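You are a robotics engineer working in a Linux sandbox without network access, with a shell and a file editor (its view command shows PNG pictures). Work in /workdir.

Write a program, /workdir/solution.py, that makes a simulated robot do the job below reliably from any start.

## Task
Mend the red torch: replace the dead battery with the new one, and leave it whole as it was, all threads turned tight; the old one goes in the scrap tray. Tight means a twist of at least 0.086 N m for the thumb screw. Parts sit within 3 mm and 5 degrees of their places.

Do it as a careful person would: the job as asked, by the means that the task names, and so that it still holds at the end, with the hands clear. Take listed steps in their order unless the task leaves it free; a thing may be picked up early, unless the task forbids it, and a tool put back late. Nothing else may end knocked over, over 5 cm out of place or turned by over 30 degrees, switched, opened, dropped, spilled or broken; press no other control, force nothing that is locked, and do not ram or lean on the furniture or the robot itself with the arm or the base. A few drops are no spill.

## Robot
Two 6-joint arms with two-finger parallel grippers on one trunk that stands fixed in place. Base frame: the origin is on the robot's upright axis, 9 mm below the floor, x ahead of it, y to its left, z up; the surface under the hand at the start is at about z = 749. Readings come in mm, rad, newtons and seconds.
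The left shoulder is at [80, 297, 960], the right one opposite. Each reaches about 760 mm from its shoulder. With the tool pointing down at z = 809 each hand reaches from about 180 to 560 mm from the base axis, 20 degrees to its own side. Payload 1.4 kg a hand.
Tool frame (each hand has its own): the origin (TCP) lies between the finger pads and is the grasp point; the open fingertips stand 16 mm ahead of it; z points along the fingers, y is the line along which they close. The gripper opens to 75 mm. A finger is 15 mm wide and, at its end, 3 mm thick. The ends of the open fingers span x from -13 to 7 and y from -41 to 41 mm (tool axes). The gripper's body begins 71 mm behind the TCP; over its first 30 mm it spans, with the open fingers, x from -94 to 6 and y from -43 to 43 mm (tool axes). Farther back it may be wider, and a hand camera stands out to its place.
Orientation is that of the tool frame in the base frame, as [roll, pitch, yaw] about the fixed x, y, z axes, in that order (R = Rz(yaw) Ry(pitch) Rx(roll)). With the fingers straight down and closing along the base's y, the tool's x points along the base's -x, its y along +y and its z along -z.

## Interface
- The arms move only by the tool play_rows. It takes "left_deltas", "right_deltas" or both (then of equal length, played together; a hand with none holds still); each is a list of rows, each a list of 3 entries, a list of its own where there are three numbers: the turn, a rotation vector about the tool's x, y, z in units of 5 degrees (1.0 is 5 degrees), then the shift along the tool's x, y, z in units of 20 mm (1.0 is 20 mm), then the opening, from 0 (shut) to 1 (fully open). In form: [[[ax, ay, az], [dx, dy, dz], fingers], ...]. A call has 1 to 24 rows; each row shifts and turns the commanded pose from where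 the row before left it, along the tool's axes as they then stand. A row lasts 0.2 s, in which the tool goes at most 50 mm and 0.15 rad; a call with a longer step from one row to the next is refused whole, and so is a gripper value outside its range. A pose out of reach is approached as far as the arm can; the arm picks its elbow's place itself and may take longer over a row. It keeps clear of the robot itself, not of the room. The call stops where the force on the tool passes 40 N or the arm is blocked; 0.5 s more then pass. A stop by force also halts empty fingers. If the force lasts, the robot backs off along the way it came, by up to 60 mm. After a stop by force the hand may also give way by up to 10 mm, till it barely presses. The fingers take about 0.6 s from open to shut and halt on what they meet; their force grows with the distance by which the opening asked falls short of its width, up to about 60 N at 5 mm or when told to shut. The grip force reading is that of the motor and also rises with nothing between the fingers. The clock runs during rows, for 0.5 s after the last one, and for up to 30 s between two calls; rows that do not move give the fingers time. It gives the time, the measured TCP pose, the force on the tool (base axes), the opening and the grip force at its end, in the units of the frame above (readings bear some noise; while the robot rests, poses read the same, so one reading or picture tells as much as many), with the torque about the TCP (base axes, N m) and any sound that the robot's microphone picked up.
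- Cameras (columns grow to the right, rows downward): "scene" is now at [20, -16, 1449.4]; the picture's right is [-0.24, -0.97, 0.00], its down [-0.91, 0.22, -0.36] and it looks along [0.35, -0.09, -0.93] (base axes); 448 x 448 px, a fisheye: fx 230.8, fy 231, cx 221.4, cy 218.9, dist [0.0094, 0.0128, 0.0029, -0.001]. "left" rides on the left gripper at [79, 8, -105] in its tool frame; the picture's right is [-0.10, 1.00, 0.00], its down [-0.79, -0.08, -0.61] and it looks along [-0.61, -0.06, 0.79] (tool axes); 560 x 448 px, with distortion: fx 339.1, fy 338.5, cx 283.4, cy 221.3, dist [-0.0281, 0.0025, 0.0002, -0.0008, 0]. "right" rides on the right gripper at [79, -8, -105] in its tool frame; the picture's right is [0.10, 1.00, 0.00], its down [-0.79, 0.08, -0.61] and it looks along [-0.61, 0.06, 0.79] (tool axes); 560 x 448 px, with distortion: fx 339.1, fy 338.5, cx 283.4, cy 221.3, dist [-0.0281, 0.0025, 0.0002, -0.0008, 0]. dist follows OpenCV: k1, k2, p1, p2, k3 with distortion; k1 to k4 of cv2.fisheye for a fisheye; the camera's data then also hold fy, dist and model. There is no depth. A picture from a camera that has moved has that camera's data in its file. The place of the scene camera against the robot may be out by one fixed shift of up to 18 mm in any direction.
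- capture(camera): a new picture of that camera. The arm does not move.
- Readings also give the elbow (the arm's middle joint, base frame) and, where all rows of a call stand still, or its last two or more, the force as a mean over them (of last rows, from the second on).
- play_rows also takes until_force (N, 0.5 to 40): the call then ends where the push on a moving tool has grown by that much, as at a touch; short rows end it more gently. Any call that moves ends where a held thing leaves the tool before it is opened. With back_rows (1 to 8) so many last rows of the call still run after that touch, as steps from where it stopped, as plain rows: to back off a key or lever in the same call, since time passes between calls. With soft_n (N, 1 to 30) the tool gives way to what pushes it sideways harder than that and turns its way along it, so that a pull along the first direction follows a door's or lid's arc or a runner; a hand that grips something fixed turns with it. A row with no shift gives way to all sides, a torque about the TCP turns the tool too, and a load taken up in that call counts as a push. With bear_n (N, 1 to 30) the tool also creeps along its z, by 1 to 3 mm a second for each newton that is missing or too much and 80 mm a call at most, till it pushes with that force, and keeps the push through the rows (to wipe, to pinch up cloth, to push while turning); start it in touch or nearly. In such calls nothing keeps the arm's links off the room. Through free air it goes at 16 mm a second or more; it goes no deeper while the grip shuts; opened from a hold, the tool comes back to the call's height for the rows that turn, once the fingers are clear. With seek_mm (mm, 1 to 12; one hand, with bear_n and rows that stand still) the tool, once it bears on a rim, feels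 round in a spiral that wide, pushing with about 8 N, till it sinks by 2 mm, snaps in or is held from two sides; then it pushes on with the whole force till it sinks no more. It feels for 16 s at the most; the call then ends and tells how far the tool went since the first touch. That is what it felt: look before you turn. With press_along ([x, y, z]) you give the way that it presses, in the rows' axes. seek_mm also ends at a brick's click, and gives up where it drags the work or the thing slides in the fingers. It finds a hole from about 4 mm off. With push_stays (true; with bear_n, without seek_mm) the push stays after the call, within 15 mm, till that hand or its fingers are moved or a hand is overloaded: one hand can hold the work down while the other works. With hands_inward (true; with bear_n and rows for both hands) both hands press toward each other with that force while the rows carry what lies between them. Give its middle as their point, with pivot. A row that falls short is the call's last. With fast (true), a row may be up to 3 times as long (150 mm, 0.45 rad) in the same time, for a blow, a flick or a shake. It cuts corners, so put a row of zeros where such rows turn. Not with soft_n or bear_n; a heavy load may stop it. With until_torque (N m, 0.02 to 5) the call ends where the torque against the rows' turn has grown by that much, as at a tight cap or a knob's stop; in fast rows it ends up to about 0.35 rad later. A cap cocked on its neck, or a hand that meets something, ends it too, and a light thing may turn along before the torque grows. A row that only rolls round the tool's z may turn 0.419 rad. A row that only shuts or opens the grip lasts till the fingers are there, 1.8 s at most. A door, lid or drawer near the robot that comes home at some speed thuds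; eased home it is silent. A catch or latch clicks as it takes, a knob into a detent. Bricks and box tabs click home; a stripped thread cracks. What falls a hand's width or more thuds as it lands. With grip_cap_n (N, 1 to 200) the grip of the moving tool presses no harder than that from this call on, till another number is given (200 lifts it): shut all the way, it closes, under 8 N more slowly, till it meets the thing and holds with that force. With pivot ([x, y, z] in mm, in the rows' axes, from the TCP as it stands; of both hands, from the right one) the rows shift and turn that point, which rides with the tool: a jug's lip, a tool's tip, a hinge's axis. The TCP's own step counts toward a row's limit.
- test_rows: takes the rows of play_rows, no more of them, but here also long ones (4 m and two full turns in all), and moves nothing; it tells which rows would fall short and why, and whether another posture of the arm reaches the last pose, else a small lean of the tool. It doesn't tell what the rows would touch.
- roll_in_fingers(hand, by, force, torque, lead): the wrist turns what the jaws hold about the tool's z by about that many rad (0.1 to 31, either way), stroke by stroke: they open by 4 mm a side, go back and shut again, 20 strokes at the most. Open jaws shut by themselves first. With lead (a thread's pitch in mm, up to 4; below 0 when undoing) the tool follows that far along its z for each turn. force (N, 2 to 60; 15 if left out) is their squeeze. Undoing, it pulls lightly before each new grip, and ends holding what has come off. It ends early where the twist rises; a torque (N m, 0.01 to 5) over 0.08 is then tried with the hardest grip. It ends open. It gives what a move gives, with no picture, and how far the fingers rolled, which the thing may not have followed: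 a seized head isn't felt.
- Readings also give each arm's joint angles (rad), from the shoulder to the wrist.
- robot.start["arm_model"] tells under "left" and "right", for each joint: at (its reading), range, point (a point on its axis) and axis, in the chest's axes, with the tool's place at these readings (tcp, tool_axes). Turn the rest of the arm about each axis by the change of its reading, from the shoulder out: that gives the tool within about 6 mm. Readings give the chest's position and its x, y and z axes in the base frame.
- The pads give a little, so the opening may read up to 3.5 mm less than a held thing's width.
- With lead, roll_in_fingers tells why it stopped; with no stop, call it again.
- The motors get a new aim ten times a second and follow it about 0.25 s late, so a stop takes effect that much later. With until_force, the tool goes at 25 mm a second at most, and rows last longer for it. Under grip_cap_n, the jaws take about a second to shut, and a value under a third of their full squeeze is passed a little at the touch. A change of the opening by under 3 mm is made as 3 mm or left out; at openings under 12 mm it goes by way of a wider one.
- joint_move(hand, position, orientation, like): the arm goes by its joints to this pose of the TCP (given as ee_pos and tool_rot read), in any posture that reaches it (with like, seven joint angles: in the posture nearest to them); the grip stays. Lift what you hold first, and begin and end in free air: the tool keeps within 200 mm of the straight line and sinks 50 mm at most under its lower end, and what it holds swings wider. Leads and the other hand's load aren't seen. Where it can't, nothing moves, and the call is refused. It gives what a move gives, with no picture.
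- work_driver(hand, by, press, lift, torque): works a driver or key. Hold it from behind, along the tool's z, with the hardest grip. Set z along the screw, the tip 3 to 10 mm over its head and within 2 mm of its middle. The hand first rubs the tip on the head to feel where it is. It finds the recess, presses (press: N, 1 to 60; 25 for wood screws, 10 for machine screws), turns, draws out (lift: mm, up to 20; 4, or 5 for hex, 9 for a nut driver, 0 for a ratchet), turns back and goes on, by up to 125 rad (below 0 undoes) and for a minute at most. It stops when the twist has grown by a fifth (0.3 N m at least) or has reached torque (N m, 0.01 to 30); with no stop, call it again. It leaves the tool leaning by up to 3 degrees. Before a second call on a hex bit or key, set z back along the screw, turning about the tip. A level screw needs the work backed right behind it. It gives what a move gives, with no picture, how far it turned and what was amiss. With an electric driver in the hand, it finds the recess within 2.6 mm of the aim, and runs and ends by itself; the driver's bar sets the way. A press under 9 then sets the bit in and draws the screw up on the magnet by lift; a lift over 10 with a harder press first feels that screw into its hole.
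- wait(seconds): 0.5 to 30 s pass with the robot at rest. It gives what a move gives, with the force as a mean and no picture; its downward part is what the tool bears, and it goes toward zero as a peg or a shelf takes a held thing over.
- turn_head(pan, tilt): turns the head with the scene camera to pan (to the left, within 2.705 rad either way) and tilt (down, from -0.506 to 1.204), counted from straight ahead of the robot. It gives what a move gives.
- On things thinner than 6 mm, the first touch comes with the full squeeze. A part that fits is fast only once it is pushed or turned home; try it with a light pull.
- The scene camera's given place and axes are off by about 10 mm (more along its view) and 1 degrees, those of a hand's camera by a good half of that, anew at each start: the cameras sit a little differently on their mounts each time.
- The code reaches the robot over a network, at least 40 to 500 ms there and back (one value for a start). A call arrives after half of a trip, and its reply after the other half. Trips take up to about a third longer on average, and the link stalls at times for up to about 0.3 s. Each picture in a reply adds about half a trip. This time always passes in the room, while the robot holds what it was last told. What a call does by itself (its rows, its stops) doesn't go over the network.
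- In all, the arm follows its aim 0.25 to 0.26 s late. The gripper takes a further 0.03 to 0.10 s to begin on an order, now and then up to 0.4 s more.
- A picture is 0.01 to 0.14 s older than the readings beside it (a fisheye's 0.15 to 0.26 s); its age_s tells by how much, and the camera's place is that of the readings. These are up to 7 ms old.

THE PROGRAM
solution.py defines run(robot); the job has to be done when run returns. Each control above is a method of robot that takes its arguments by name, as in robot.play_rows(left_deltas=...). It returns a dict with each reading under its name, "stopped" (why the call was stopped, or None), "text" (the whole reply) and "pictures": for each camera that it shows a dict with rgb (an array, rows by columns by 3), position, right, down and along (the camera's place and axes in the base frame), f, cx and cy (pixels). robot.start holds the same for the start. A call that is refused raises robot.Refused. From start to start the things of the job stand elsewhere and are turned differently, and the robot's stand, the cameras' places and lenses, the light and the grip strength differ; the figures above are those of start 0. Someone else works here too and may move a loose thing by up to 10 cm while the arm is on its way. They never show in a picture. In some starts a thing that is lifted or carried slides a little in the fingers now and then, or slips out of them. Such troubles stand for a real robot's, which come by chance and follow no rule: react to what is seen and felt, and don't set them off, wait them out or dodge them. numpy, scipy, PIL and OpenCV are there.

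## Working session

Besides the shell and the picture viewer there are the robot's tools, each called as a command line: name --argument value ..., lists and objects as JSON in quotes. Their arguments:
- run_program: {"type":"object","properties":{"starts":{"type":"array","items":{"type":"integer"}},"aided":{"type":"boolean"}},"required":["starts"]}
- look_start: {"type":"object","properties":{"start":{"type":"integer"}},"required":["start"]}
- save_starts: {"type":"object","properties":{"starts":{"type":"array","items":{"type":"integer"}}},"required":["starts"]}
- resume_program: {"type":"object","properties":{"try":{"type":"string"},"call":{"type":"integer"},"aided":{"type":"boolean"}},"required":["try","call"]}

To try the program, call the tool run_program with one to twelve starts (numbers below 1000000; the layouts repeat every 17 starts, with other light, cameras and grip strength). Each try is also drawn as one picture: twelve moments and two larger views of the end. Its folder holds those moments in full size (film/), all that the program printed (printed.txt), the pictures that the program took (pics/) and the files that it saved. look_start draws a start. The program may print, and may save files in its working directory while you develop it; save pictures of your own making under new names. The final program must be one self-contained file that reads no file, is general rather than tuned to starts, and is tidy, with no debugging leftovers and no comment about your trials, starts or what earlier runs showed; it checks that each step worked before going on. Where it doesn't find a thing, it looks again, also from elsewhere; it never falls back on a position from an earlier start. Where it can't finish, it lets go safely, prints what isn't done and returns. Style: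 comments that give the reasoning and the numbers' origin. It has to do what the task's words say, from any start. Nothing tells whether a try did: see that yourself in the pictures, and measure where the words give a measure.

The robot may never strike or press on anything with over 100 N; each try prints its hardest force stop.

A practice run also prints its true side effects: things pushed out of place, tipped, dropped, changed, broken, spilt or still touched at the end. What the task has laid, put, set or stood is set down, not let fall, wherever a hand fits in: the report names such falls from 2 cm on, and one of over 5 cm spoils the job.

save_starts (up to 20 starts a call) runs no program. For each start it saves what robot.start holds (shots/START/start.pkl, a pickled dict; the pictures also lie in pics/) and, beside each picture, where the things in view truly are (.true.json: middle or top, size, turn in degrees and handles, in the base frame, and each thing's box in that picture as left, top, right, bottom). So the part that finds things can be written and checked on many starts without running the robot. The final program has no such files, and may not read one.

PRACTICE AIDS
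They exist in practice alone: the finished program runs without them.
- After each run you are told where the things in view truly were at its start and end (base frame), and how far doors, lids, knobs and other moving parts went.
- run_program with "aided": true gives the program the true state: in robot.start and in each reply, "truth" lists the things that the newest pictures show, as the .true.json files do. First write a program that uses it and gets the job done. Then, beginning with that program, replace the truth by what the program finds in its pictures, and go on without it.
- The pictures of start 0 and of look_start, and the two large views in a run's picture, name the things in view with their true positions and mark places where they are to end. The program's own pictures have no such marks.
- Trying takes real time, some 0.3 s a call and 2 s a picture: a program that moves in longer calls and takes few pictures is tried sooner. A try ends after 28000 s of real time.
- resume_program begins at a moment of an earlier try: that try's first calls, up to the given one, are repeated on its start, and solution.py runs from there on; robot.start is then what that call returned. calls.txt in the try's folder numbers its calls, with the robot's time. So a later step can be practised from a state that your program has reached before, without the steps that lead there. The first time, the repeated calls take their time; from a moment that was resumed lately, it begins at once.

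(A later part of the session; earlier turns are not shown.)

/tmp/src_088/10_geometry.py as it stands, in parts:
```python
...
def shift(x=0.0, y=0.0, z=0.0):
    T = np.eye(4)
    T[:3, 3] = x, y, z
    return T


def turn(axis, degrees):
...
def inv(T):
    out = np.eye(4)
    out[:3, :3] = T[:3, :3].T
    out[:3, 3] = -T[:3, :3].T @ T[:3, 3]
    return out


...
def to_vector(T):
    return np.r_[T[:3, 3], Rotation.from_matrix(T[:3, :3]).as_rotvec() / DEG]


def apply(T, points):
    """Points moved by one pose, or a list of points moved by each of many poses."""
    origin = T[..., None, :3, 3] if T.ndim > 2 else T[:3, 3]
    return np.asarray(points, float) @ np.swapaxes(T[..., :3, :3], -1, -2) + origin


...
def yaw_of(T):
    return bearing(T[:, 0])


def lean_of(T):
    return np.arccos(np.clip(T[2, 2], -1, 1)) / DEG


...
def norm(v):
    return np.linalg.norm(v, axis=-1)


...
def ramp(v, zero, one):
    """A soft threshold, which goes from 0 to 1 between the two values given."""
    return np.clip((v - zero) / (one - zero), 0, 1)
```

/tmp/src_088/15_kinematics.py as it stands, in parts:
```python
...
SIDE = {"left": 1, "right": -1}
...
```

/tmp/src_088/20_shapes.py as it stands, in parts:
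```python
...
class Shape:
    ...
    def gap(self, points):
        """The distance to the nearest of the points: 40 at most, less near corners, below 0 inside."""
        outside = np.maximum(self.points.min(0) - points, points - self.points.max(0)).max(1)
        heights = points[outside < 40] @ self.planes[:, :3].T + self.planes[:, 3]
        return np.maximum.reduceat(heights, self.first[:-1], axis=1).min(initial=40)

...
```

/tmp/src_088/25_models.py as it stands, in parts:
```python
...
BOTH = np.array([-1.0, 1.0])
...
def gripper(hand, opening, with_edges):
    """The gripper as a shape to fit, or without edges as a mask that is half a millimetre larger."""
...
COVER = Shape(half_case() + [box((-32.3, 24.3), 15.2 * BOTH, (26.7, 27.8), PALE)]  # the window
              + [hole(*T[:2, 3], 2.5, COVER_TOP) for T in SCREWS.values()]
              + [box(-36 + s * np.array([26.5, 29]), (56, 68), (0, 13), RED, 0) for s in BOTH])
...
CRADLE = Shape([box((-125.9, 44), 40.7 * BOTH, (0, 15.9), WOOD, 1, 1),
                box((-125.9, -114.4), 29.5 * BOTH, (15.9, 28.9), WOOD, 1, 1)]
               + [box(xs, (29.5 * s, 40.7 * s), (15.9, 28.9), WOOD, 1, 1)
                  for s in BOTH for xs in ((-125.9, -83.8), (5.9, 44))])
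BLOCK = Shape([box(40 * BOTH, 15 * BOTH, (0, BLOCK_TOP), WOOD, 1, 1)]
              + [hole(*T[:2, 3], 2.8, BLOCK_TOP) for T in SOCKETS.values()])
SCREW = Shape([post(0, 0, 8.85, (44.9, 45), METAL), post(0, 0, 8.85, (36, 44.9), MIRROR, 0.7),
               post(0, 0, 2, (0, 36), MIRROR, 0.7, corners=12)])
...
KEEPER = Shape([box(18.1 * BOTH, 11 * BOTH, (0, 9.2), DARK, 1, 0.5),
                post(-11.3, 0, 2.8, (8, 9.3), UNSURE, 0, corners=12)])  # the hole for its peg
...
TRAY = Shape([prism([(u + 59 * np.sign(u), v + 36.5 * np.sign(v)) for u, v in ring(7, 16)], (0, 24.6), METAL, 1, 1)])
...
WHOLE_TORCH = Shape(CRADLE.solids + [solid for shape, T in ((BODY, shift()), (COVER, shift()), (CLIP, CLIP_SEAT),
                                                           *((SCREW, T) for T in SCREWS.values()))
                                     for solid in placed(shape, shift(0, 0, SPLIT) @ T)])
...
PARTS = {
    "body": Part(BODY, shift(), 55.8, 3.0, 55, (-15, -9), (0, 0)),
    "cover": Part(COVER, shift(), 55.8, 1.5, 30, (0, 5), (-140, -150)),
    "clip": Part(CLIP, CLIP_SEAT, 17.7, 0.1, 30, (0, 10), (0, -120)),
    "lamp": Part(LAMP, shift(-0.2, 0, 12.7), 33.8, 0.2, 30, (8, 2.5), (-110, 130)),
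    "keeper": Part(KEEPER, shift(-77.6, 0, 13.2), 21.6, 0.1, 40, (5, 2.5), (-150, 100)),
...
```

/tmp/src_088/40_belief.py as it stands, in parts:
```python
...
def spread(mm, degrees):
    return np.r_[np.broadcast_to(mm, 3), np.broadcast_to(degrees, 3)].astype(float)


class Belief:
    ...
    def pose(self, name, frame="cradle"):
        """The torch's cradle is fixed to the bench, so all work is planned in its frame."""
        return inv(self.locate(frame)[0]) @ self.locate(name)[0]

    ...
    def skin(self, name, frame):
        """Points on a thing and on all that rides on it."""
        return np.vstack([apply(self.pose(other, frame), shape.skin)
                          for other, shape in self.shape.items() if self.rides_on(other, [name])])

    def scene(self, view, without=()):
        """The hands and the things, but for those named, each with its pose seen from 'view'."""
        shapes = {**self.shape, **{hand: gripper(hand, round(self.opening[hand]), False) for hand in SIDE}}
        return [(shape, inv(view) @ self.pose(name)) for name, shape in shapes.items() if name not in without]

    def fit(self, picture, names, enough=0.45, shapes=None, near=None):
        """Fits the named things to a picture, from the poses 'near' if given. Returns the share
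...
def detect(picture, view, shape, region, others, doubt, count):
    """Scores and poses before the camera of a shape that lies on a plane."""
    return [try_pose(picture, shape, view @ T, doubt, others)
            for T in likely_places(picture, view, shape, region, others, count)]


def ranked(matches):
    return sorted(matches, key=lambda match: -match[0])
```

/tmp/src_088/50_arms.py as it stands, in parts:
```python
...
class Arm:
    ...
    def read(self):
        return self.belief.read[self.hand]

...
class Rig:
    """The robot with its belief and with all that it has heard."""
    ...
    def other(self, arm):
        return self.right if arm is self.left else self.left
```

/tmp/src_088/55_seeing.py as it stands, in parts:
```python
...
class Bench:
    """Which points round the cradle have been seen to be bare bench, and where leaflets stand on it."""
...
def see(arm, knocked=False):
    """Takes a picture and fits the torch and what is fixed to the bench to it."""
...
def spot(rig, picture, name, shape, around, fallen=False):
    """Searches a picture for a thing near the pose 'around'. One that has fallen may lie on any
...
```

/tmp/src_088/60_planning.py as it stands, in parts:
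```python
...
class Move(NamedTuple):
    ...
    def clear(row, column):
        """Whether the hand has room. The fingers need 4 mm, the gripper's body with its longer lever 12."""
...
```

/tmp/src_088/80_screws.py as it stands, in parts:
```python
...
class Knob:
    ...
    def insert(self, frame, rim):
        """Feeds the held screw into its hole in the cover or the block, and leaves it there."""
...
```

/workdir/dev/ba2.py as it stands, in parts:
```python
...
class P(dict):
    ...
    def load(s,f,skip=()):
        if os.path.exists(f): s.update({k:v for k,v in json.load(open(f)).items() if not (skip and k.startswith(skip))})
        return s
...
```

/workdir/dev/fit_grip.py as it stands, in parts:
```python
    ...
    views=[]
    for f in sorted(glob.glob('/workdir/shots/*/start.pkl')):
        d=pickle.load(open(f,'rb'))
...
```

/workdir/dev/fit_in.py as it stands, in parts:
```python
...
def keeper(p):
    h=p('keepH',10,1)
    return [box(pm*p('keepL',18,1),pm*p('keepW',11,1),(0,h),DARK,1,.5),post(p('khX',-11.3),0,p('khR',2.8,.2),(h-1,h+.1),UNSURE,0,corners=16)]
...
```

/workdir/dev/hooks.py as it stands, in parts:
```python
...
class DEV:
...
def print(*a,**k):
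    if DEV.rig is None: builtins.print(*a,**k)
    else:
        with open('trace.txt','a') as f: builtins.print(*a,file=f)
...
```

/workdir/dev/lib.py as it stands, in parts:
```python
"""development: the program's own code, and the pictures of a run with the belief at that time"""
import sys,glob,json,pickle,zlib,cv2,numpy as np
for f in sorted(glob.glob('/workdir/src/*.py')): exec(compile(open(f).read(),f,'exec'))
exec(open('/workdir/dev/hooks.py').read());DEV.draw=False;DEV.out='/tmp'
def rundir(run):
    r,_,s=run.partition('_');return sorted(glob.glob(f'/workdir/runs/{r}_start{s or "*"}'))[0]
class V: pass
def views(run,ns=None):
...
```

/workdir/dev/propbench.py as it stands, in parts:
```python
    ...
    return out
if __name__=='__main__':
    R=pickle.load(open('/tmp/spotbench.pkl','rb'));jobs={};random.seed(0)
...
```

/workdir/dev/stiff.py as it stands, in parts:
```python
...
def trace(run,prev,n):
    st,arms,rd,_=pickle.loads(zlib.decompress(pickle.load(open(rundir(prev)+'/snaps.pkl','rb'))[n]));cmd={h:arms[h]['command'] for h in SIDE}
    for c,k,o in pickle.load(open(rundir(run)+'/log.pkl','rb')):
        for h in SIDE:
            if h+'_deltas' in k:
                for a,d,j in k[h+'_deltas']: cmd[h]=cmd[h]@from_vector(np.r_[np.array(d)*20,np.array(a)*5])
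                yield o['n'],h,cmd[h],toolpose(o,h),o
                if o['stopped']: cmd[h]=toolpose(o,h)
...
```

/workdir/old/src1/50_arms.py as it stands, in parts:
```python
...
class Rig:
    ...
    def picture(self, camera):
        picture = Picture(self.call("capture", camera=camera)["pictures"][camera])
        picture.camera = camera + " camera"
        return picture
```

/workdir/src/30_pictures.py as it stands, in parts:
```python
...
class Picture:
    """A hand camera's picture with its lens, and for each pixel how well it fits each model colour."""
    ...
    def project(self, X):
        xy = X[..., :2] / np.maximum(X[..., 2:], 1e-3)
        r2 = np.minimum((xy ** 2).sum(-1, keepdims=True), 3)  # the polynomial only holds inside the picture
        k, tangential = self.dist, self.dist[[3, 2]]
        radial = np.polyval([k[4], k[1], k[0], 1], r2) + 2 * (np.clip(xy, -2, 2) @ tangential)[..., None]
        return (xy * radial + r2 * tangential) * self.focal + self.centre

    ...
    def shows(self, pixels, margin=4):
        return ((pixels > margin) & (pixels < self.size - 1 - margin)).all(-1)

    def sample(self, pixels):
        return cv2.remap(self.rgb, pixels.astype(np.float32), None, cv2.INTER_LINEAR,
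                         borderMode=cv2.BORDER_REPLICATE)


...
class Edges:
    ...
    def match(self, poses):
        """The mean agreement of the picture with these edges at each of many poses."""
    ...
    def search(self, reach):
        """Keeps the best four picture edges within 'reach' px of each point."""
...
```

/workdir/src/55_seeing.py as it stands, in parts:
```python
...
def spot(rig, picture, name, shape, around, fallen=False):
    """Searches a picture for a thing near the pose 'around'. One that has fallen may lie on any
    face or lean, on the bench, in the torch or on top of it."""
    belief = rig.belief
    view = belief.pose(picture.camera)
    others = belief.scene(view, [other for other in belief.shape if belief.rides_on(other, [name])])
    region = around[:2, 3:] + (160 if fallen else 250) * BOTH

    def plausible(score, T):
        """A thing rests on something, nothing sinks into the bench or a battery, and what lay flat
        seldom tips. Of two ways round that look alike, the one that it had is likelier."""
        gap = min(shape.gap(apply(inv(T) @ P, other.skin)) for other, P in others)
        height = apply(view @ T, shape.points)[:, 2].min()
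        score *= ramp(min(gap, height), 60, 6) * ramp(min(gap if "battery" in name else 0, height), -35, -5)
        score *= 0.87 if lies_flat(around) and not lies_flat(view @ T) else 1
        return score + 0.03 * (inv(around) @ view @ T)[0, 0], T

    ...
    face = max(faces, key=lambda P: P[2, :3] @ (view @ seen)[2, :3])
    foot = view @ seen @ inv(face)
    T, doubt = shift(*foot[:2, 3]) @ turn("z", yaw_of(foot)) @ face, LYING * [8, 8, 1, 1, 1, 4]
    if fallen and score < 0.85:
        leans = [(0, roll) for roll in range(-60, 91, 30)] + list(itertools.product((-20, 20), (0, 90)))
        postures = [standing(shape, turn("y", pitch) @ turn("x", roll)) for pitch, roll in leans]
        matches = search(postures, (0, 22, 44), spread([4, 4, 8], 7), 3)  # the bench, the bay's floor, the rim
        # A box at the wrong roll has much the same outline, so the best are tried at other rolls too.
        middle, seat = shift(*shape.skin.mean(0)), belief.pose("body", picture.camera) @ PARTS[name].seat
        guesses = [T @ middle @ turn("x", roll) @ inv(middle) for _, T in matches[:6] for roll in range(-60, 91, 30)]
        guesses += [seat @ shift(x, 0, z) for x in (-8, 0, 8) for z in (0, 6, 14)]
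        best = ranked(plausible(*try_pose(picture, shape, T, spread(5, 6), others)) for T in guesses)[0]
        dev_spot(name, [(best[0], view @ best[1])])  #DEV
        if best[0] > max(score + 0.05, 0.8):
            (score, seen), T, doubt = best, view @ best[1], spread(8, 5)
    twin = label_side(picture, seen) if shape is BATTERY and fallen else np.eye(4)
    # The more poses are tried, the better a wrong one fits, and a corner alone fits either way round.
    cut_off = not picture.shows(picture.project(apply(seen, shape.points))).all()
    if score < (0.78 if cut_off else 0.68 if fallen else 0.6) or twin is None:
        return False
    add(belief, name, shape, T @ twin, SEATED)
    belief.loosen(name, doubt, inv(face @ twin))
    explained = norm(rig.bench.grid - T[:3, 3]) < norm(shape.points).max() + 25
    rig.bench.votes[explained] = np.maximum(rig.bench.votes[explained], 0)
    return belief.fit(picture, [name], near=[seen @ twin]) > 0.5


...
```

```bash
cd /workdir && cat dev/fallen.py | cut -c1-250; echo; cat dev/det.py | cut -c1-250; echo; cat dev/loose.py | cut -c1-250 | head -30
```

```text
exec(open('/workdir/dev/lib.py').read())
DEV.verbose=False
cases=sys.argv[1:] or '056_8:271:new;057_8:273:new;057_8:308:new;057_8:349:new;059_2:238:cover;064_107:345:new;064_107:382:new;064_107:419:new;068_118:412:cover;070_0:274:dead;070_8:253:dead;070_8:256:dead'.split(';')
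def one(c):
    run,n,name=c.split(':');name=[k for k in PARTS if k.startswith(name)][0]
    v=views(run,[int(n)])[0];b=v.b;rig=V();rig.belief=b;rig.bench=Bench();a=V();a.belief=b;a.look=lambda:v.pic;a.hand=v.h
    see(a,True);t0=time.time();ok=spot(rig,v.pic,name,PARTS[name].shape,b.pose(name),True)
    X=b.skin(name,'cradle');t=[t for t in v.truth if name.split()[0] in t['name'] and 'centre' in t];s=int(run.split('_')[1])
    L=pickle.load(open(rundir(run)+'/snaps.pkl','rb'));TT=pickle.loads(zlib.decompress(list(L.values())[0]))[3]
    return f"{c} {ok} seen {ff((X.min(0)+X.max(0))/2,0)} yaw {yaw_of(b.pose(name)):.0f} lean {lean_of(b.pose(name)):.0f} | true "+(f"{ff(apply(inv(TT),t[0]['centre']),0)} yaw {wrap(t[0]['yaw']-yaw_of(TT)):.0f} tilt {t[0].get('tilt')}" if t else '')+f
with multiprocessing.Pool(2) as p:
    for r in p.imap(one,cases): builtins.print(r,flush=True)

from lib import *
from ortho import truth,torchframe
DEV.verbose=False
for s in map(int,sys.argv[1:]):
    d=pickle.load(open(f'/workdir/shots/{s}/start.pkl','rb'));b=Belief();T=torchframe(s);t0=time.time()
    for h in SIDE: b.take_reading(h,toolpose(d,h),75)
    P={h:Picture(d['pictures'][h]) for h in d['pictures']};sh=[]
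    for h in SIDE: P[h].camera=h+' camera';sh.append(b.fit(P[h],[h],shapes=[gripper(h,75,True)]))
    print(s,'fingers',np.array(sh))
    for h in P:
        C=P[h].stated if h=='scene' else b.pose(h+' camera')
        M=detect(P[h],inv(C)@shift(0,0,740),WHOLE_TORCH,((200,750),(-450,500)),b.scene(C),spread([6,6,10],[2,2,3]),3)
        print('   ',h,*['%.2f %s'%(m.share,to_vector(inv(T)@C@m.poses[0]).round()) for m in M],'%.1fs'%(time.time()-t0))

exec(open('/workdir/dev/lib.py').read())
import re
DEV.verbose=False
for d in sorted(glob.glob('/workdir/runs/0[67]*')):
    if not os.path.exists(d+'/trace.txt') or not os.path.exists(d+'/log.pkl'): continue
    t=open(d+'/trace.txt').read()
    ns=[int(a) for a in re.findall(r'fit (\d+)[lr] [\d.]+ NO z[\d.]+ cradle.*\n +fit \1[lr] [\d.]+ z[\d.]+ cradle',t)]
    if not ns: continue
    run=os.path.basename(d).replace('start','')
    try: V_=views(run,ns)
    except Exception as e: print(run,'x');continue
    for v in V_:
        b=v.b;names=["cradle","block"]+[n for n in ("body","cover","clip",*SCREWS) if b.rides_on(n,["body"])]
        held=[n for n in b.shape if b.parent[n]==v.h]
        T0=b.pose(v.h);b.loosen(v.h,spread(6,1));s=b.fit(v.pic,names,0.55)
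        print(run,v.i,v.h[0],held,round(s,2),'moved',ff((b.pose(v.h)-T0)[:3,3]),'sig',ff(b.sigma(v.h,'cradle')[:3]),'|',ff(b.sigma('cradle',v.h)[:3]),'at',ff(T0[:3,3],0))
```

```bash
cd /workdir && sed -i "s#^import sys,glob,json,pickle,zlib,cv2,numpy as np#import os,sys,glob,json,pickle,zlib,cv2,numpy as np#; s#glob.glob('/workdir/src/\*.py')#glob.glob(os.environ.get('SRC','/workdir/src')+'/*.py')#" dev/lib.py && cat > dev/respot.py <<'E'
"""replays the searches of earlier runs: SRC=dir python3 dev/respot.py out.pkl"""
exec(open('/workdir/dev/lib.py').read())
import multiprocessing,random
DEV.verbose=False
SC=[]
def dev_spot(name,ms): SC.append(round(float(ms[0][0]),2))
def cases():
    out=[];random.seed(0)
    for d in sorted(glob.glob('/workdir/runs/0[5-8]*')):
        run=os.path.basename(d).replace('start','')
        if run<'056' or not os.path.exists(d+'/trace.txt') or not os.path.exists(d+'/log.pkl'): continue
        n=None;C=[]
        L=open(d+'/trace.txt',errors='ignore').read().split('\n')
        for k,l in enumerate(L):
            if m:=re.match(r' *fit (\d+)[lr]',l): n=int(m[1])
            if (m:=re.match(r' *spot ([a-z ]+) ',l)) and 'spot' not in L[k-1]: C.append((run,n,m[1].strip(),'spot' in L[k+1]))
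        first=[c for c in C if c[1]<34];late=[c for c in C if c[1]>=34]
        out+=first*(run>='082')+(late if len(late)<8 or '615' in run else late[:4]+random.sample(late[4:],4))
    for c in '056_8:271:new;057_8:273:new;057_8:308:new;057_8:349:new;059_2:238:cover;064_107:345:new;064_107:382:new;064_107:419:new;068_118:412:cover;070_0:274:dead;070_8:253:dead;070_8:256:dead'.split(';'):
        run,n,name=c.split(':');out.append((run,int(n),[k for k in PARTS if k.startswith(name)][0],True))
    return sorted(set(out))+[('shot',int(os.path.basename(d)),h,False) for d in sorted(glob.glob('/workdir/shots/*')) for h in SIDE]
def one(c):
  try:
    run,n,name,fallen=c;SC.clear()
    if run=='shot':
        r=V();r.start=pickle.load(open(f'/workdir/shots/{n}/start.pkl','rb'));b=Rig(r).belief;pic=Picture(r.start['pictures'][name],name,b);b.fit(pic,[name],shapes=[gripper(name,75,True)]);C=b.pose(pic.camera)
        s,P=ranked(detect(pic,inv(C)@shift(0,0,740),WHOLE_TORCH,((200,750),(-450,500)),b.scene(C),spread([6,6,10],[2,2,3]),3))[0]
        return c,(s>.68,[round(float(s),2)],to_vector(C@P).round(),None)
    v=views(run,[n])[0];b=v.b;rig=V();rig.belief=b;rig.bench=Bench();a=V();a.belief=b;a.look=lambda:v.pic;a.hand=v.h
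    shape=TRAY if name=='tray' else PARTS[name].shape
    around=b.pose(name) if name in b.shape else shift(190,-60) if name=='tray' else shift(170,60)
    if run=='088_615': around=shift(-117,92)
    see(a,fallen);ok=spot(rig,v.pic,name,shape,around,fallen);err=None;pose=None
    if ok:
        X=b.skin(name,'cradle');pose=np.r_[(X.min(0)+X.max(0))/2,yaw_of(b.pose(name)),lean_of(b.pose(name))].round()
        t=[t for t in v.truth or [] if name.split()[0] in t['name'] and 'centre' in t]
        if t: TT=pickle.loads(zlib.decompress(list(pickle.load(open(rundir(run)+'/snaps.pkl','rb')).values())[0]))[3];err=round(norm(apply(inv(TT),t[0]['centre'])-pose[:3])) if TT is not None else None
    return c,(ok,list(SC),pose,err)
  except Exception as e: return c,('x',repr(e)[:60],None,None)
if __name__=='__main__':
    C=[c for c in cases() if re.search(os.environ.get('ONLY',''),str(c))];builtins.print(len(C),sum(c[3] for c in C),flush=True)
    with multiprocessing.Pool(2) as p: R=dict(p.map(one,C,1))
    pickle.dump(R,open(sys.argv[1],'wb'))
E
cat > dev/respot_diff.py <<'E'
import pickle,sys,numpy as np
A,B=(pickle.load(open(f,'rb')) for f in sys.argv[1:3])
print('errors',sum(a[0]=='x' for a in B.values()),'found',sum(A[c][0]==True for c in B),sum(a[0]==True for a in B.values()),'of',len(B))
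for c in B:
    a,b=A[c],B[c]
    if a[0]!=b[0] or a[0]==True and (np.abs((a[2]-b[2]+180)%360-180).max()>6 or (b[3] or 0)>12): print(c,*a,'|',*b)
E
export OMP_NUM_THREADS=1; (time SRC=/tmp/src_088 python3 dev/respot.py /tmp/rs_old.pkl; time python3 dev/respot.py /tmp/rs_new.pkl; python3 dev/respot_diff.py /tmp/rs_old.pkl /tmp/rs_new.pkl) 2>&1 | tail -80
```

```text
Still running in the background as job /tmp/bash_jobs.1000/a71f782b6aee (pid 21436).
```

```bash
for i in $(seq 57); do [ -f /tmp/bash_jobs.1000/a71f782b6aee/rc ] && break; sleep 10; done; ls -la /tmp/rs_*
```

```text
-rw-r--r-- 1 agent agent 41425 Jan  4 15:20 /tmp/rs_old.pkl
```

```bash
for i in $(seq 57); do [ -f /tmp/bash_jobs.1000/a71f782b6aee/rc ] && break; sleep 10; done; cat /tmp/bash_jobs.1000/a71f782b6aee/stdout | cut -c1-220
```

```text
318 59

real	20m15.030s
user	39m43.673s
sys	0m14.383s
318 59

real	20m15.375s
user	39m46.318s
sys	0m13.501s
errors 0 found 244 257 of 318
('063_3', 289, 'keeper', False) False [0.59] None None | True [0.93] [-267.  -31.    5. -175.    0.] 1
('070_0', 271, 'dead battery', False) False [0.56] None None | True [0.79] [ -31. -181.   16.    0.    0.] 6
('070_0', 277, 'dead battery', True) True [0.84, 0.89] [ -37. -188.   16.    1.    0.] 3 | True [0.83, 0.89] [ -38. -187.   20.    1.   10.] 6
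('070_0', 313, 'dead battery', False) False [0.9] None None | True [0.71] [ -56. -172.   15.  -45.    0.] 1
('070_109', 311, 'keeper', False) False [0.46] None None | True [0.6] [-230.  110.    5.   -0.    0.] 64
('070_184', 378, 'lamp', True) True [0.55, 0.8] [-71.  43.  66.  -2.  93.] 136 | True [0.98] [-187.    6.    4.  -47.    0.] 2
('072_1', 280, 'new battery', False) True [0.87] [-273.   -5.   14.  107.    0.] 15 | True [0.87] [-273.   -5.   14.  107.    0.] 15
('073_301', 257, 'new battery', False) True [0.61] [221.  77.  14. 148.   0.] 4 | False [0.49] None None
('073_313', 248, 'dead battery', True) True [0.58, 0.92] [-34. -63.  43.  -0.  32.] 64 | True [0.52, 0.92] [-51. -58.  45.   0.   8.] 63
('077_313', 248, 'dead battery', True) True [0.47, 0.88] [-50. -63.  42.  -0.  31.] 67 | True [0.52, 0.85] [-49. -63.  41.  -1.  30.] 67
('082_523', 492, 'cover', True) True [0.63, 0.92] [ 7.  4. 66.  5. 18.] 14 | True [0.48, 0.92] [ 7.  4. 66.  5. 18.] 14
('082_523', 509, 'cover', True) True [0.43, 0.92] [11. -2. 61.  3. 37.] 15 | True [0.5, 0.92] [11. -2. 61.  3. 37.] 15
('082_523', 529, 'cover', True) True [0.42, 0.92] [11. -2. 62.  3. 37.] 14 | True [0.44, 0.92] [11. -2. 62.  3. 37.] 14
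('082_523', 553, 'cover', True) True [0.78, 0.77] [-153.  -81.   15.  135.    0.] 11 | False [0.78, 0.78] None None
('082_534', 21, 'tray', False) False [0.76] None None | True [0.95] [ 196. -126.   12.    0.    0.] 2
('082_542', 561, 'front screw', False) True [1.0] [-179.   95.   22.  -90.    0.] None | True [0.97] [-180.   95.   22.   90.    0.] None
('083_522', 351, 'lamp', False) False [0.37] None None | True [0.77] [-44.  96.   4.   3.   0.] 3
('086_606', 389, 'cover', True) True [0.45, 0.86] [-123.  -56.   30.  112.   25.] 19 | True [0.45, 0.86] [-123.  -56.   30.  112.   25.] 19
('088_615', 302, 'keeper', True) False [0.58, 0.7] None None | True [0.78, 0.72] [-106.   43.   11.   -1.   90.] 53
('088_615', 308, 'keeper', True) False [0.44, 0.68] None None | True [0.71, 0.53] [-217.   91.    5.   -0.    0.] 157
('088_615', 314, 'keeper', True) False [0.61, 0.79] None None | True [1.02] [-61.  71.   5.  47.   0.] 1
('088_615', 320, 'keeper', True) False [0.67, 0.62] None None | True [0.64, 0.98] [-62.  71.   6.  46.   1.] 1
('088_615', 326, 'keeper', True) False [0.53, 0.73] None None | True [0.78, 0.88] [ -60.   71.    4. -133.    2.] 2
('088_615', 348, 'keeper', True) False [0.41, 0.71] None None | True [0.86] [-60.  71.   5.  47.   0.] 1
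('088_615', 365, 'keeper', True) False [0.34, 0.78] None None | True [0.73, 0.72] [-59.  71.   5.  46.   0.] 2
('088_615', 367, 'keeper', True) False [0.35, 0.49] None None | True [0.73, 0.57] [ 29. -30.   5.   1.   0.] 135
('088_627', 305, 'dead battery', False) False [0.23] None None | True [0.92] [ -39. -137.   16.  -15.    0.] 1
```

```bash
cd /workdir && cat src/87_closing.py; sed -n 60,146p src/85_opening.py
```

```text
# ---------------------------------------------------------------------------------------------
# Putting the torch together
# ---------------------------------------------------------------------------------------------

def sits(arm, name, within=2.0):
    """Looks whether a part is on its seat, and well inside the 3 mm and 5 degrees that are allowed."""
    belief, seat = arm.belief, PARTS[name].seat
    jolted(belief)
    belief.loosen(name, spread(1, 1))
    picture = see(arm)

    def share(guess, doubt, enough=np.inf):
        belief.put(name, guess, spread(doubt, doubt), "body")
        return belief.fit(picture, [name], enough)

    # A free fit can drift along the line of sight, so it has to be clearly better than the seat itself.
    guesses = (seat, 0.3, 0.07), (seat, 1.2, 0), (belief.value[name], 1.2, 0)
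    _, guess, doubt = ranked((share(guess, doubt) + favour, guess, doubt) for guess, doubt, favour in guesses)[0]
    found = share(guess, doubt, 0.5) >= 0.5
    miss = off_seat(belief, name)
    if name == "cover":  # it hides the body, which may have slid along with it
        miss[:2] /= 2.5
    dev_say("off seat", name, found, miss)  #DEV
    return found and norm(miss[:3]) < within and norm(miss[3:]) < 1.8 * within


def bring_in(rig, name, unseat, rim, ahead=0.0):
    """Fetches a part, from the torch itself if it sits badly there, and starts it into its seat."""
    seat = shift(ahead) @ PARTS[name].seat
    fitting = Fitting(fetch(rig, name, [rig.belief.pose("body") @ seat], 8, unseat).arm, "body", seat)
    fitting.enter(rim)
    return fitting


def lay_in(rig, name, unseat, rim, within=2.0):
    """Puts a part on its seat, where it can catch from the height 'rim' down. Returns the arm that did it."""
    fitting = bring_in(rig, name, unseat, rim)
    arm = fitting.arm
    fitting.sink(-2, within + 2)
    arm.press(fitting.tool(0), -3 * UP, 4)
    let_go(arm, "body", SEATED)
    if not sits(arm, name, within):
        raise Trouble(f"the {name} isn't on its seat")
    return arm


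def over(arm, point):
    """The most upright pose that puts the fingertips on a point of the torch."""
    tip = arm.belief.pose("body") @ shift(*point)
    poses = (tip @ pointing(0, lean) @ shift(0, 0, -TIP) for lean in range(0, 45, 4))
    return max(poses, key=lambda T: min(arm.room(T), 15))


def press_home(arm, T):
    """Pushes down with the fingertips at T, harder each time, till a catch snaps in."""
    see(arm)
    arm.settle(raised(T, 12), 1)
    arm.rig.sounds.clear()
    for force in (6, 10, 14, 18, 23, 28):  # push fits are stated to take 5 to about 25 N
        arm.press(T, -force * UP, 4)
        if arm.rig.heard("snap"):
            break
    arm.press(raised(T, 10), 0 * UP, 12)
    return arm.rig.heard("snap")


def fit_battery(rig, name):
    """Goes in black end first, as the dead one lay: down the middle of the bay, then along its
    rear wall, past the contacts. It is let go before a fingertip can wedge beside it in the bay,
    and pushed home from above."""
    fitting = bring_in(rig, name, unseat_battery, 31, 0.85)  # the bay's depth, and its middle from the seat
    arm = fitting.arm
    over_rim = apply(inv(rig.belief.pose("body")) @ fitting.tool(0), hand_points(arm.hand, 44))[:, 2].min()
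    for height in (15, 7, 0):
        arm.press(fitting.tool(max(height, 3 - over_rim), -2), 0 * UP, 4)
    dev_say("battery", over_rim, fitting.height)  #DEV
    let_go(arm, "body", spread(1, 2))
    arm, T = rig.left, over(rig.left, (-22, 0, 11.4))
    go(arm, raised(T, 30), 16)
    press_home(arm, T)
    arm.move(raised(T, 40), jaws=60)
    if not sits(arm, name):
        raise Trouble(f"the {name} isn't down in its bay")


def fit_keeper(rig, name):
    rig.sounds.clear()
    arm = lay_in(rig, name, unseat_keeper, PEG, 4)
    snapped = rig.heard("snap")
    if not snapped:
        T = over(arm, (-87, 0, 22.4))
        arm.move(raised(T, 22), jaws=13)  # a fingertip on either side of the peg
        snapped = press_home(arm, T)
        arm.move(raised(T, 40), jaws=50)
    if not (sits(arm, name, 3) and snapped):
        raise Trouble(f"the {name} doesn't snap on")


def clip_offset(arm):
    """How far along the cover's handle the clip lies from its seat. Its sides are lost in the
    shadows there, so this goes by the stretch of red that it hides."""
    go(arm, raised(over(arm, CLIP_TOP), 40), 50)
    picture, along, offsets = see(arm), np.arange(-52, 53), np.arange(-28, 29)
    X = apply(arm.belief.pose("cover", picture.camera) @ shift(*CLIP_TOP), [(x - 1.5, 0, 2) for x in along])
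    red = Picture.colour_fits(picture.sample(picture.project(X[None])))[RED] > 0.3
    agreement = (red == (np.abs(along - offsets[:, None]) > 27.5)).mean(1)
    dev_say("clip", agreement.max(), offsets[agreement.argmax()])  #DEV
    if agreement.max() < 0.75:
        arm.rig.lost.add("clip")
        raise Trouble("the clip has come off the handle")
    return offsets[agreement == agreement.max()].mean()


def fit_clip(rig, name):
    """The clip rides loose on the cover's half of the handle. It is slid against each of two ribs
    there, to drop between them. Pressing it home would tip the torch, so the other hand holds that down."""
    belief = rig.belief
    fallen = belief.parent[name] == "cradle"
    offset = 0 if fallen else clip_offset(rig.left)
    if not fallen:
        belief.put(name, shift(offset, 0, 2.5) @ CLIP_SEAT, spread(1, 1), "cover")
    arm = fetch(rig, name, [belief.pose("body") @ CLIP_SEAT], 8).arm
    fitting = Fitting(arm, "body", CLIP_SEAT)
    if fallen:
        fitting.enter(17)
    rig.sounds.clear()
    with Helper(arm, name, [(x, -8, COVER_TOP + 1) for x in (-40, 0, -70, 30)], 12).pressing():
        for sweep in range(5):
            for force in (0.5, 4, 0.5):
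                arm.press(fitting.tool(2, np.copysign(8, -offset) * (-1) ** sweep), -force * UP, 3)
            if sweep and abs(fitting.offset[0]) < 5:  # a rib has held it back
                break
        arm.press(fitting.tool(2), -5 * UP)
        open_jaws(arm, "cover", spread(1, 1))
        T, snapped = over(arm, CLIP_TOP), rig.heard("snap")
        arm.move(raised(T, 18))
        if not snapped:
            arm.grip(6)
            snapped = press_home(arm, T)
    belief.put(name, CLIP_SEAT, spread(0.5, 0.5), "cover")
    jolted(belief)
    if not (snapped and abs(clip_offset(arm)) < 6):
        raise Trouble("the clip doesn't snap on")
        belief, space, points = arm.belief, Space(arm.rig, []), hand_points(arm.hand, 0)
        space.things += [(belief.shape[name], inv(raised(belief.pose(name), h))) for h in (25, 50)]
        other_hand, surface = gripper(worker.hand, round(PARTS[name].width), False), worker.surface((0, 25, 50))

        def merit(T):
            X, q = apply(T, points), arm.joints(T)[0]
            apart = min(other_hand.gap(apply(inv(raised(worker.pose, h)), X)) for h in (-15, 0, 20, 40))
            command = arm.base @ forward(arm.hand, q + arm.give(q) @ self.push)[0]
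            return min(arm.room(T), 10 + arm.room(command) / 3, apart, arm.apart(T, worker.pose, False) / 3,
                       3 * space.gap(X[points[:, 2] < -10]), 15)

        # The hand lies low and on its side, so that it passes under the other one.
        ways = itertools.product((58, 50, 43), (90, 110, 70), apply(belief.pose("body"), spots),
                                 sorted(range(-48, 49, 8), key=abs), (1, -1))
        self.pose = max((shift(*p) @ pointing(bearing(p - arm.shoulder) + swing, lean) @ turn("z", side * roll)
                         @ shift(0, 0, -TIP) for lean, roll, p, swing, side in ways), key=merit)
        dev_say("hold", merit(self.pose), self.pose)  #DEV
        if merit(self.pose) < -4:
            raise Trouble("there is no room to hold the torch down")
        # It waits far enough back to stay clear of the other hand's camera.
        self.away = max((shift(x, 0, up) @ self.pose @ shift(0, 0, -back)
                         for back, x, up in itertools.product((70, 100, 130), (0, -25, 25), (30, 14, 0))),
                        key=lambda T: min(surface.query(apply(T, points))[0].min(), 50 + arm.room(T), 50))

    @contextlib.contextmanager
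    def pressing(self):
        arm, T = self.arm, self.pose
        arm.travel(self.away, 0)
        try:
            see(arm)
            arm.move(raised(T, 14))
            see(arm)
            arm.settle(raised(T, 8), 1.5)
            for share in (1, 0.85, 0.7, 0.55):  # the command lies far below the tool, where the trunk may bar it
                with contextlib.suppress(Trouble):
                    arm.press(T, share * self.push)
                    break
            yield
        finally:
            arm.press(raised(T, 12), 0 * UP, 15)
            arm.move(self.away)


def unseat_battery(move, name):
    """The battery sits tighter than the torch weighs, so the other hand presses on the bulkhead."""
    arm, helper = move.arm, Helper(move.arm, name, [(22, 2, 14)], 15)
    take_hold(move, name)
    with helper.pressing():
        T = arm.pose
        for height in (10, 20, 30, 45, 60, 75, 90):
            arm.press(raised(T, height), 0 * UP, 4)
            if arm.pose[2, 3] > T[2, 3] + 34:
                break
    check_drawn(arm, T, 25)


def put_aside(rig, name, unseat):
    """Moves a part from the torch to the bench, clear of the places where the batteries will change hands."""
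    belief = rig.belief
    if lies_flat(belief.pose(name)):
        return
    rig.bench.kept = []
    for battery, goals, care in (("dead battery", tray_places(belief), 1),
                                 ("new battery", [belief.pose("body") @ BATTERY_SEAT], 8)):
        with contextlib.suppress(Trouble):
            rig.bench.kept += [apply(move.goal, BATTERY.skin) for move in plan(rig, battery, goals, care, [name])]
    move = fetch(rig, name, unseat=unseat)
    set_down(move.arm, move.goal)


def tray_places(belief):
    return [belief.pose("tray") @ shift(0, 0, 4) @ turn("z", yaw) for yaw in (0, 180)]


def in_tray(belief, name):
    X = belief.skin(name, "tray")
    return (np.abs(X).max(0) < (68, 46, 52)).all() and X[:, 2].min() < 8


def scrap(rig, name):
    belief = rig.belief
    for _ in range(3):
        if in_tray(belief, name):
            return
        move = fetch(rig, name, tray_places(belief), unseat=unseat_battery)
        set_down(move.arm, move.goal, "tray")
    raise Trouble(f"the {name} doesn't stay in the tray")
```

```bash
cd /workdir && PYTHONPATH=. python3 - <<'E'
from dev.ed import *
sub('55','''        """A thing rests on something, nothing sinks into the bench or a battery, and what lay flat
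        seldom tips. Of two ways round that look alike, the one that it had is likelier."""
''','''        """A thing rests on something, nothing sinks into the bench, the fixture or a battery, and what
        lay flat seldom tips. Of two ways round that look alike, the one that it had is likelier."""
''')
sub('55','''        score *= 0.87 if lies_flat''','''        score *= ramp(min(other.gap(apply(inv(P) @ T, core)) for other, P in others if other in (CRADLE, BLOCK)), 0, 4)
        score *= 0.87 if lies_flat''')
sub('55','''    region = around[:2, 3:] + (160 if fallen else 250) * BOTH
''','''    region, core = around[:2, 3:] + (160 if fallen else 250) * BOTH, shape.skin.mean(0, keepdims=True)
''')
sub('55','middle, seat = shift(*shape.skin.mean(0)), belief','middle, seat = shift(*core[0]), belief')
sub('55','''    # The more poses are tried, the better a wrong one fits, and a corner alone fits either way round.
    cut_off = not picture.shows(picture.project(apply(seen, shape.points))).all()
    if score < (0.78 if cut_off else 0.68 if fallen else 0.6) or twin is None:
''','''    if shape is KEEPER and T[:3, 0] @ around[:3, 0] < 0:  # its two ends look the same
        twin = turn("z", 180)
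    # The more poses are tried, the better a wrong one fits. A corner alone fits either way round,
    # and many a dark gap looks somewhat like the keeper.
    cut_off = not picture.shows(picture.project(apply(seen, shape.points))).all()
    if score < (0.78 if cut_off or shape is KEEPER else 0.68 if fallen else 0.6) or twin is None:
''')
E
export OMP_NUM_THREADS=1; time ONLY="keeper|screw|clip|block" timeout 570 python3 dev/respot.py /tmp/rs_new2.pkl; python3 dev/respot_diff.py /tmp/rs_old.pkl /tmp/rs_new2.pkl; python3 -c "
import pickle
for c,r in pickle.load(open('/tmp/rs_new2.pkl','rb')).items(): print(c,*r)"
```

```text
30 22
errors 0 found 4 9 of 30
('063_3', 289, 'keeper', False) False [0.59] None None | True [0.93] [-267.  -31.    5.    5.    0.] 1
('082_542', 561, 'front screw', False) True [1.0] [-179.   95.   22.  -90.    0.] None | True [0.61] [ 27. 233.  22. -60.   0.] None
('088_615', 314, 'keeper', True) False [0.61, 0.79] None None | True [1.02] [-61.  71.   5.  47.   0.] 1
('088_615', 320, 'keeper', True) False [0.67, 0.62] None None | True [0.64, 0.98] [-62.  71.   6.  46.   1.] 1
('088_615', 326, 'keeper', True) False [0.53, 0.73] None None | True [0.78, 0.96] [-60.  71.   5.  46.   4.] 1
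('088_615', 348, 'keeper', True) False [0.41, 0.71] None None | True [0.86] [-60.  71.   5.  47.   0.] 1
('063_3', 289, 'keeper', False) True [0.93] [-267.  -31.    5.    5.    0.] 1
('070_109', 311, 'keeper', False) False [0.54] None None
('070_109', 313, 'keeper', False) True [1.03] [-285.  144.    5.    0.    0.] 3
('082_542', 561, 'front screw', False) True [0.61] [ 27. 233.  22. -60.   0.] None
('084_522', 271, 'keeper', False) True [0.8] [ -70. -147.    5.  -26.    0.] 0
('085_522', 269, 'keeper', False) True [0.86] [ -59. -135.    5.  -22.    0.] 5
('088_615', 300, 'keeper', False) False [0.03] None None
('088_615', 302, 'keeper', True) False [0.65, 0.72] None None
('088_615', 305, 'keeper', True) False [0.08, 0.39] None None
('088_615', 308, 'keeper', True) False [0.47, 0.53] None None
('088_615', 311, 'keeper', True) False [0.31, 0.45] None None
('088_615', 314, 'keeper', True) True [1.02] [-61.  71.   5.  47.   0.] 1
('088_615', 317, 'keeper', True) False [0.51, 0.42] None None
('088_615', 320, 'keeper', True) True [0.64, 0.98] [-62.  71.   6.  46.   1.] 1
('088_615', 323, 'keeper', True) False [0.03, 0.41] None None
('088_615', 326, 'keeper', True) True [0.78, 0.96] [-60.  71.   5.  46.   4.] 1
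('088_615', 328, 'keeper', False) False [0.41] None None
('088_615', 330, 'keeper', True) False [0.58, 0.67] None None
('088_615', 333, 'keeper', True) False [0.11, 0.27] None None
('088_615', 336, 'keeper', True) False [0.68, 0.73] None None
('088_615', 339, 'keeper', True) False [0.24, 0.47] None None
('088_615', 342, 'keeper', True) False [0.77, 0.68] None None
('088_615', 345, 'keeper', True) False [0.2, 0.44] None None
('088_615', 348, 'keeper', True) True [0.86] [-60.  71.   5.  47.   0.] 1
('088_615', 351, 'keeper', True) False [0.22, 0.37] None None
('088_615', 354, 'keeper', True) False [0.1, 0.24] None None
('088_615', 357, 'keeper', True) False [0.05, 0.15] None None
('088_615', 360, 'keeper', True) False [0.36, 0.49] None None
('088_615', 365, 'keeper', True) False [0.73, 0.72] None None
('088_615', 367, 'keeper', True) False [0.29, 0.48] None None
real	3m17.902s
user	6m25.477s
sys	0m1.606s
```

```bash
cd /workdir && dev/t.sh 082_542 552 568 200; cat src/80_screws.py; python3 -c "
import sys;sys.path.insert(0,'dev')
from lib import *
print(SCREW.skin.mean(0),SCREW.points.mean(0),KEEPER.solids[0].points.mean(0),COVER.solids[0].points.mean(0))"
```

```text
552 L2 tip[-182.0 93.2 43.0] push[.3 .1 .0] o39.8 g0 
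 fit 553l .90 cr [.4 -.3 .7 -.0 -.1 .0]
 fit 553l .91 front screw .91/79 [-.1 .2 .1 .4 .5 .0]
554 L2 cap=50 tip[-182.8 93.5 42.7] push[.3 .3 -.4] o16.5 g52 
555 L7 tip[-181.9 93.8 69.3] push[-8.7 -.2 12.2] o0.0 g40 {stopped: stopped in row 5 left hand: the held thing left the tool
Trying to put the front screw back: the left arm stopped in row 5 left hand: the held thing left the tool
 > at play < drive < press < fit_screw
== SNAP 555 trouble 1194 s
556 L2 tip[-181.8 93.7 69.3] push[.9 -.1 -1.8] o8.0 g0 
557 L3 tip[-181.9 92.9 120.2] push[.1 -.1 -.5] o8.0 g0 
558 Ljoint_move tip[-182.2 92.9 119.9] push[-.1 -.1 -.2] o8.0 g0 
559 Rjoint_move tip[154.9 -483.1 223.3] push[-.2 .2 .6] o74.6 g0 
560 L10 tip[-214.4 82.8 136.7] push[-.0 -.0 -.0] o74.6 g0 
 fit 561l .90 body .90/20 [.0 -.2 -.5 -.6 -.4 -.3]
 fit 561l .88 cr [-.8 .7 -1.4 .1 .2 .0]
 spot front screw 1.00 [-179 96 -2 -90 l1]
 fit 561l .97 front screw .97/35 [.9 -1.0 -.0 -.0 -.0 -.2]
 true torch body .1 15.9 37.0 yaw 0 tilt 0 1 73
 > slid 1.7
 > front screw left 40 -51.14 72.86
562 L10 tip[-177.7 94.4 61.9] push[-.1 -.1 -.0] o39.6 g0 
 fit 563l .83 cr [.3 -.3 -.1 -.1 -.1 .1]
 fit 563l .53 front screw .53/70 [.6 -.3 2.3 .0 .1 .2]
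564 L2 tip[-178.2 93.7 41.2] push[-.1 -.2 .3] o39.6 g0 
 fit 565l .91 cr [-.0 -.8 -.1 -.0 .0 -.0]
 fit 565l .59 front screw .59/75 [.1 -.2 .7 -.2 .2 .4]
566 L2 cap=50 tip[-179.5 93.7 39.6] push[-.4 .0 .9] o16.3 g53 
567 L7 tip[-180.5 93.8 81.2] push[.3 .1 -.3] o16.3 g52 
568 L11 tip[39.8 -.6 126.1] push[.4 -.0 -.2] o16.3 g52 
# ---------------------------------------------------------------------------------------------
# The thumb screws
# ---------------------------------------------------------------------------------------------

class Knob:
    """Turns a thumb screw with the fingertips, in strokes as long as the wrist allows, and carries
    it between the torch and the block."""

    PITCH = 0.7  # M4
    HEAD = 41  # the middle of the head over the screw's tip

    def __init__(self, rig, name):
        self.belief, self.name = rig.belief, name
        # The hand and the lean are chosen for long strokes at the torch and some room at the block.
        arms, choices = [arm for arm in rig.arms if arm.held] or rig.arms, []
        for self.arm, self.lean in itertools.product(arms, (0, 15, 24, 32, 40)):
            sweep, at_block = (np.ptp(self.span(frame)) for frame in ("body", "block"))
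            choices.append((min(sweep, 2 * at_block) - self.lean, self.arm, self.lean))
        merit, self.arm, self.lean = max(choices, key=lambda choice: choice[0])
        if merit < 20:
            raise Trouble(f"no hand can work the {name}")
        self.low, self.high = self.span("body")
        self.screw, self.yaw = rig.belief.pose(name), None
        dev_say(name, self.arm.hand, self.lean, self.low, self.high)  #DEV

    def seat(self, frame):
        return (SOCKETS if frame == "block" else SCREWS)[self.name]

    @property
    def height(self):
        return (self.screw - self.belief.pose("body") @ SCREWS[self.name])[2, 3]

    def tool(self, screw, yaw, height=0.0):
        """The pads on the head of a screw at that pose. A lean brings the wrist, which stands
        beside the fingers' line, over the screw and so saves reach."""
        return shift(*apply(screw, (self.HEAD + height) * UP)) @ pointing(yaw, self.lean) @ inv(PADS)

    def span(self, frame):
        """The least and the greatest yaw of the hand at the screw's place in the torch or the block."""
        screw = self.belief.pose(frame) @ self.seat(frame)
        yaws = bearing(screw[:3, 3] - self.arm.shoulder) + np.arange(-116, 117, 4.0)
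        room = self.arm.room(np.array([[self.tool(screw, yaw, height) for yaw in yaws] for height in (0, 50)])).min(0)
        barred = np.flatnonzero(np.r_[True, room < 7, True])
        k = np.diff(barred).argmax()
        return yaws[[barred[k], max(barred[k], barred[k + 1] - 2)]]

    def look(self):
        belief, name = self.belief, self.name
        jolted(belief)
        picture = see(self.arm)
        belief.loosen(name, spread([0.1, 0.1, 1], 0.3))
        if belief.fit(picture, [name], 0.3) < 0.3:
            raise Trouble(f"the {name} isn't where it was")
        self.screw = belief.pose(name)

    def grip(self, yaw, squeeze):
        """Takes the head with the hand at that yaw, coming from afar or from the last stroke's end."""
        arm = self.arm
        if self.yaw is None:
            go(arm, self.tool(self.screw, yaw, 25), 40)
            self.look()
            arm.move(self.tool(self.screw, yaw, 2), 15)
        else:
            self.release()
            arm.drive([(self.tool(self.screw, a), 0 * UP, 34) for a in self.yaws(yaw)], fast=True)
        self.look()
        self.yaw = yaw
        arm.settle(self.tool(self.screw, yaw), 1, 3)
        grasp = self.tool(np.eye(4), yaw - yaw_of(self.screw))
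        take_hold(Move(arm, grasp, grasp, None, PARTS[self.name], 34), self.name, squeeze)

    def yaws(self, end):
        """The way to a yaw in steps just under a row's limit."""
        return np.linspace(self.yaw, end, int(abs(end - self.yaw) / 23.5) + 2)[1:]

    def release(self):
        """Leaves the screw standing in the cover."""
        self.arm.held, self.belief.load[self.arm.hand] = None, 0.0
        self.belief.put(self.name, raised(self.seat("body"), self.height), spread([0.3, 0.3, 1], 0.3), "cover")
        self.arm.drive([(self.tool(self.screw, self.yaw), 0 * UP, jaws) for jaws in (None, 34, 34)])

    def turn(self, end, push, **options):
        """One stroke, which follows the thread. A light push keeps the torch from walking."""
        start, yaws = self.yaw, self.yaws(end)
        try:
            self.arm.drive([(self.tool(self.screw, a, (a - start) / 360 * self.PITCH), -push * UP, None) for a in yaws],
                           fast=True, **options)
        finally:
            middle = (start + end) / 2
            self.yaw = middle + wrap(yaw_of(self.arm.pose) + 180 - middle)

    def insert(self, frame, rim):
        """Feeds the held screw into its hole in the cover or the block, and leaves it there."""
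        spin = turn("z", self.span(frame).mean() + 180 - yaw_of(inv(self.belief.value[self.name])))
        fitting = Fitting(self.arm, frame, self.seat(frame) @ spin)
        fitting.enter(rim - fitting.seat[2, 3])
        self.arm.press(fitting.tool(-2), 0 * UP)
        dev_say("depth", fitting.height)  #DEV
        if fitting.height > 12:
            raise Trouble(f"the {self.name} sticks in its hole")
        let_go(self.arm, frame, SEATED)
        self.belief.put(self.name, raised(self.seat(frame), 4 * (frame == "cover")), spread([0.5, 0.5, 1], 1.2), frame)
        self.yaw = None
        self.look()


def remove_screw(rig, name):
    """Undoes a screw and stands it in the block. Only the first stroke, which breaks it loose, needs a hard grip."""
    if rig.belief.parent[name] == "block":
        return
    knob = Knob(rig, name)
    arm, sweep = knob.arm, (knob.high - knob.low) / 360
    for turns in np.arange(sweep, 14, sweep):
        knob.grip(knob.low, 50 if turns == sweep else 25)
        if turns < 4.8:  # five turns of the thread are in the body
            knob.turn(knob.high, 2)
            continue
        # A screw that is let go at the thread's end catches again, so it is drawn up while turning.
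        knob.turn(knob.high - 30, -0.5)
        knob.yaw = knob.high
        arm.press(knob.tool(knob.screw, knob.high, 15), 0 * UP)
        if drawn_out(arm) > 11:
            arm.press(raised(arm.pose, 28), 0 * UP, grip_cap_n=50)
            knob.insert("block", BLOCK_TOP)
            return
        arm.press(knob.tool(knob.screw, knob.high), 0 * UP)
    raise Trouble(f"the {name} doesn't come free")


def fit_screw(rig, name):
    """Takes a screw from the block, lifting it by more than its 36 mm shank, and stands it in the cover."""
    if rig.belief.parent[name] == "cover":
        return
    knob = Knob(rig, name)
    knob.grip(knob.span("block").mean(), 50)
    knob.arm.press(raised(knob.arm.pose, 42), 0 * UP)
    knob.insert("cover", COVER_TOP)


def tighten_screw(rig, name):
    """Turns a screw in till the twist rises, then tries it with a hard grip in short turns, each of
    which winds the wrist up to where the pads slip. The 0.14 N m that it has to withstand are the
    0.086 asked for, plus what friction in the wrist may add to the reading."""
    knob = Knob(rig, name)
    arm = knob.arm
    for _ in np.arange(0, 14, (knob.high - knob.low) / 360):
        knob.grip(knob.high, 30)
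        try:
            knob.turn(knob.low, 2.5, until_torque=0.1)
            stopped = False
        except Trouble as trouble:
            if "torque" not in str(trouble):
                raise
            stopped = True
        dev_say("twist", arm.twist, knob.height)  #DEV
        if stopped or arm.twist > 0.08:
            knob.grip(knob.high, 54)
            twists = []
            for _ in range(6):
                knob.turn(knob.yaw - 7, 2.5)
                twists.append(arm.twist)
            dev_say("proof", 100 * np.array(twists).round(2), knob.height)  #DEV
            if np.median(twists[1:]) > 0.14:
                break
    else:
        raise Trouble(f"the {name} doesn't get tight")
    knob.release()
    arm.move(raised(arm.pose, 30))
    knob.look()
    if knob.height > 1.5:
        raise Trouble(f"the {name} binds before it is down")
[ 0.01 -0.05 27.98] [-0.    0.   37.76] [0.  0.  4.6] [-32.2    0.    20.29]
```

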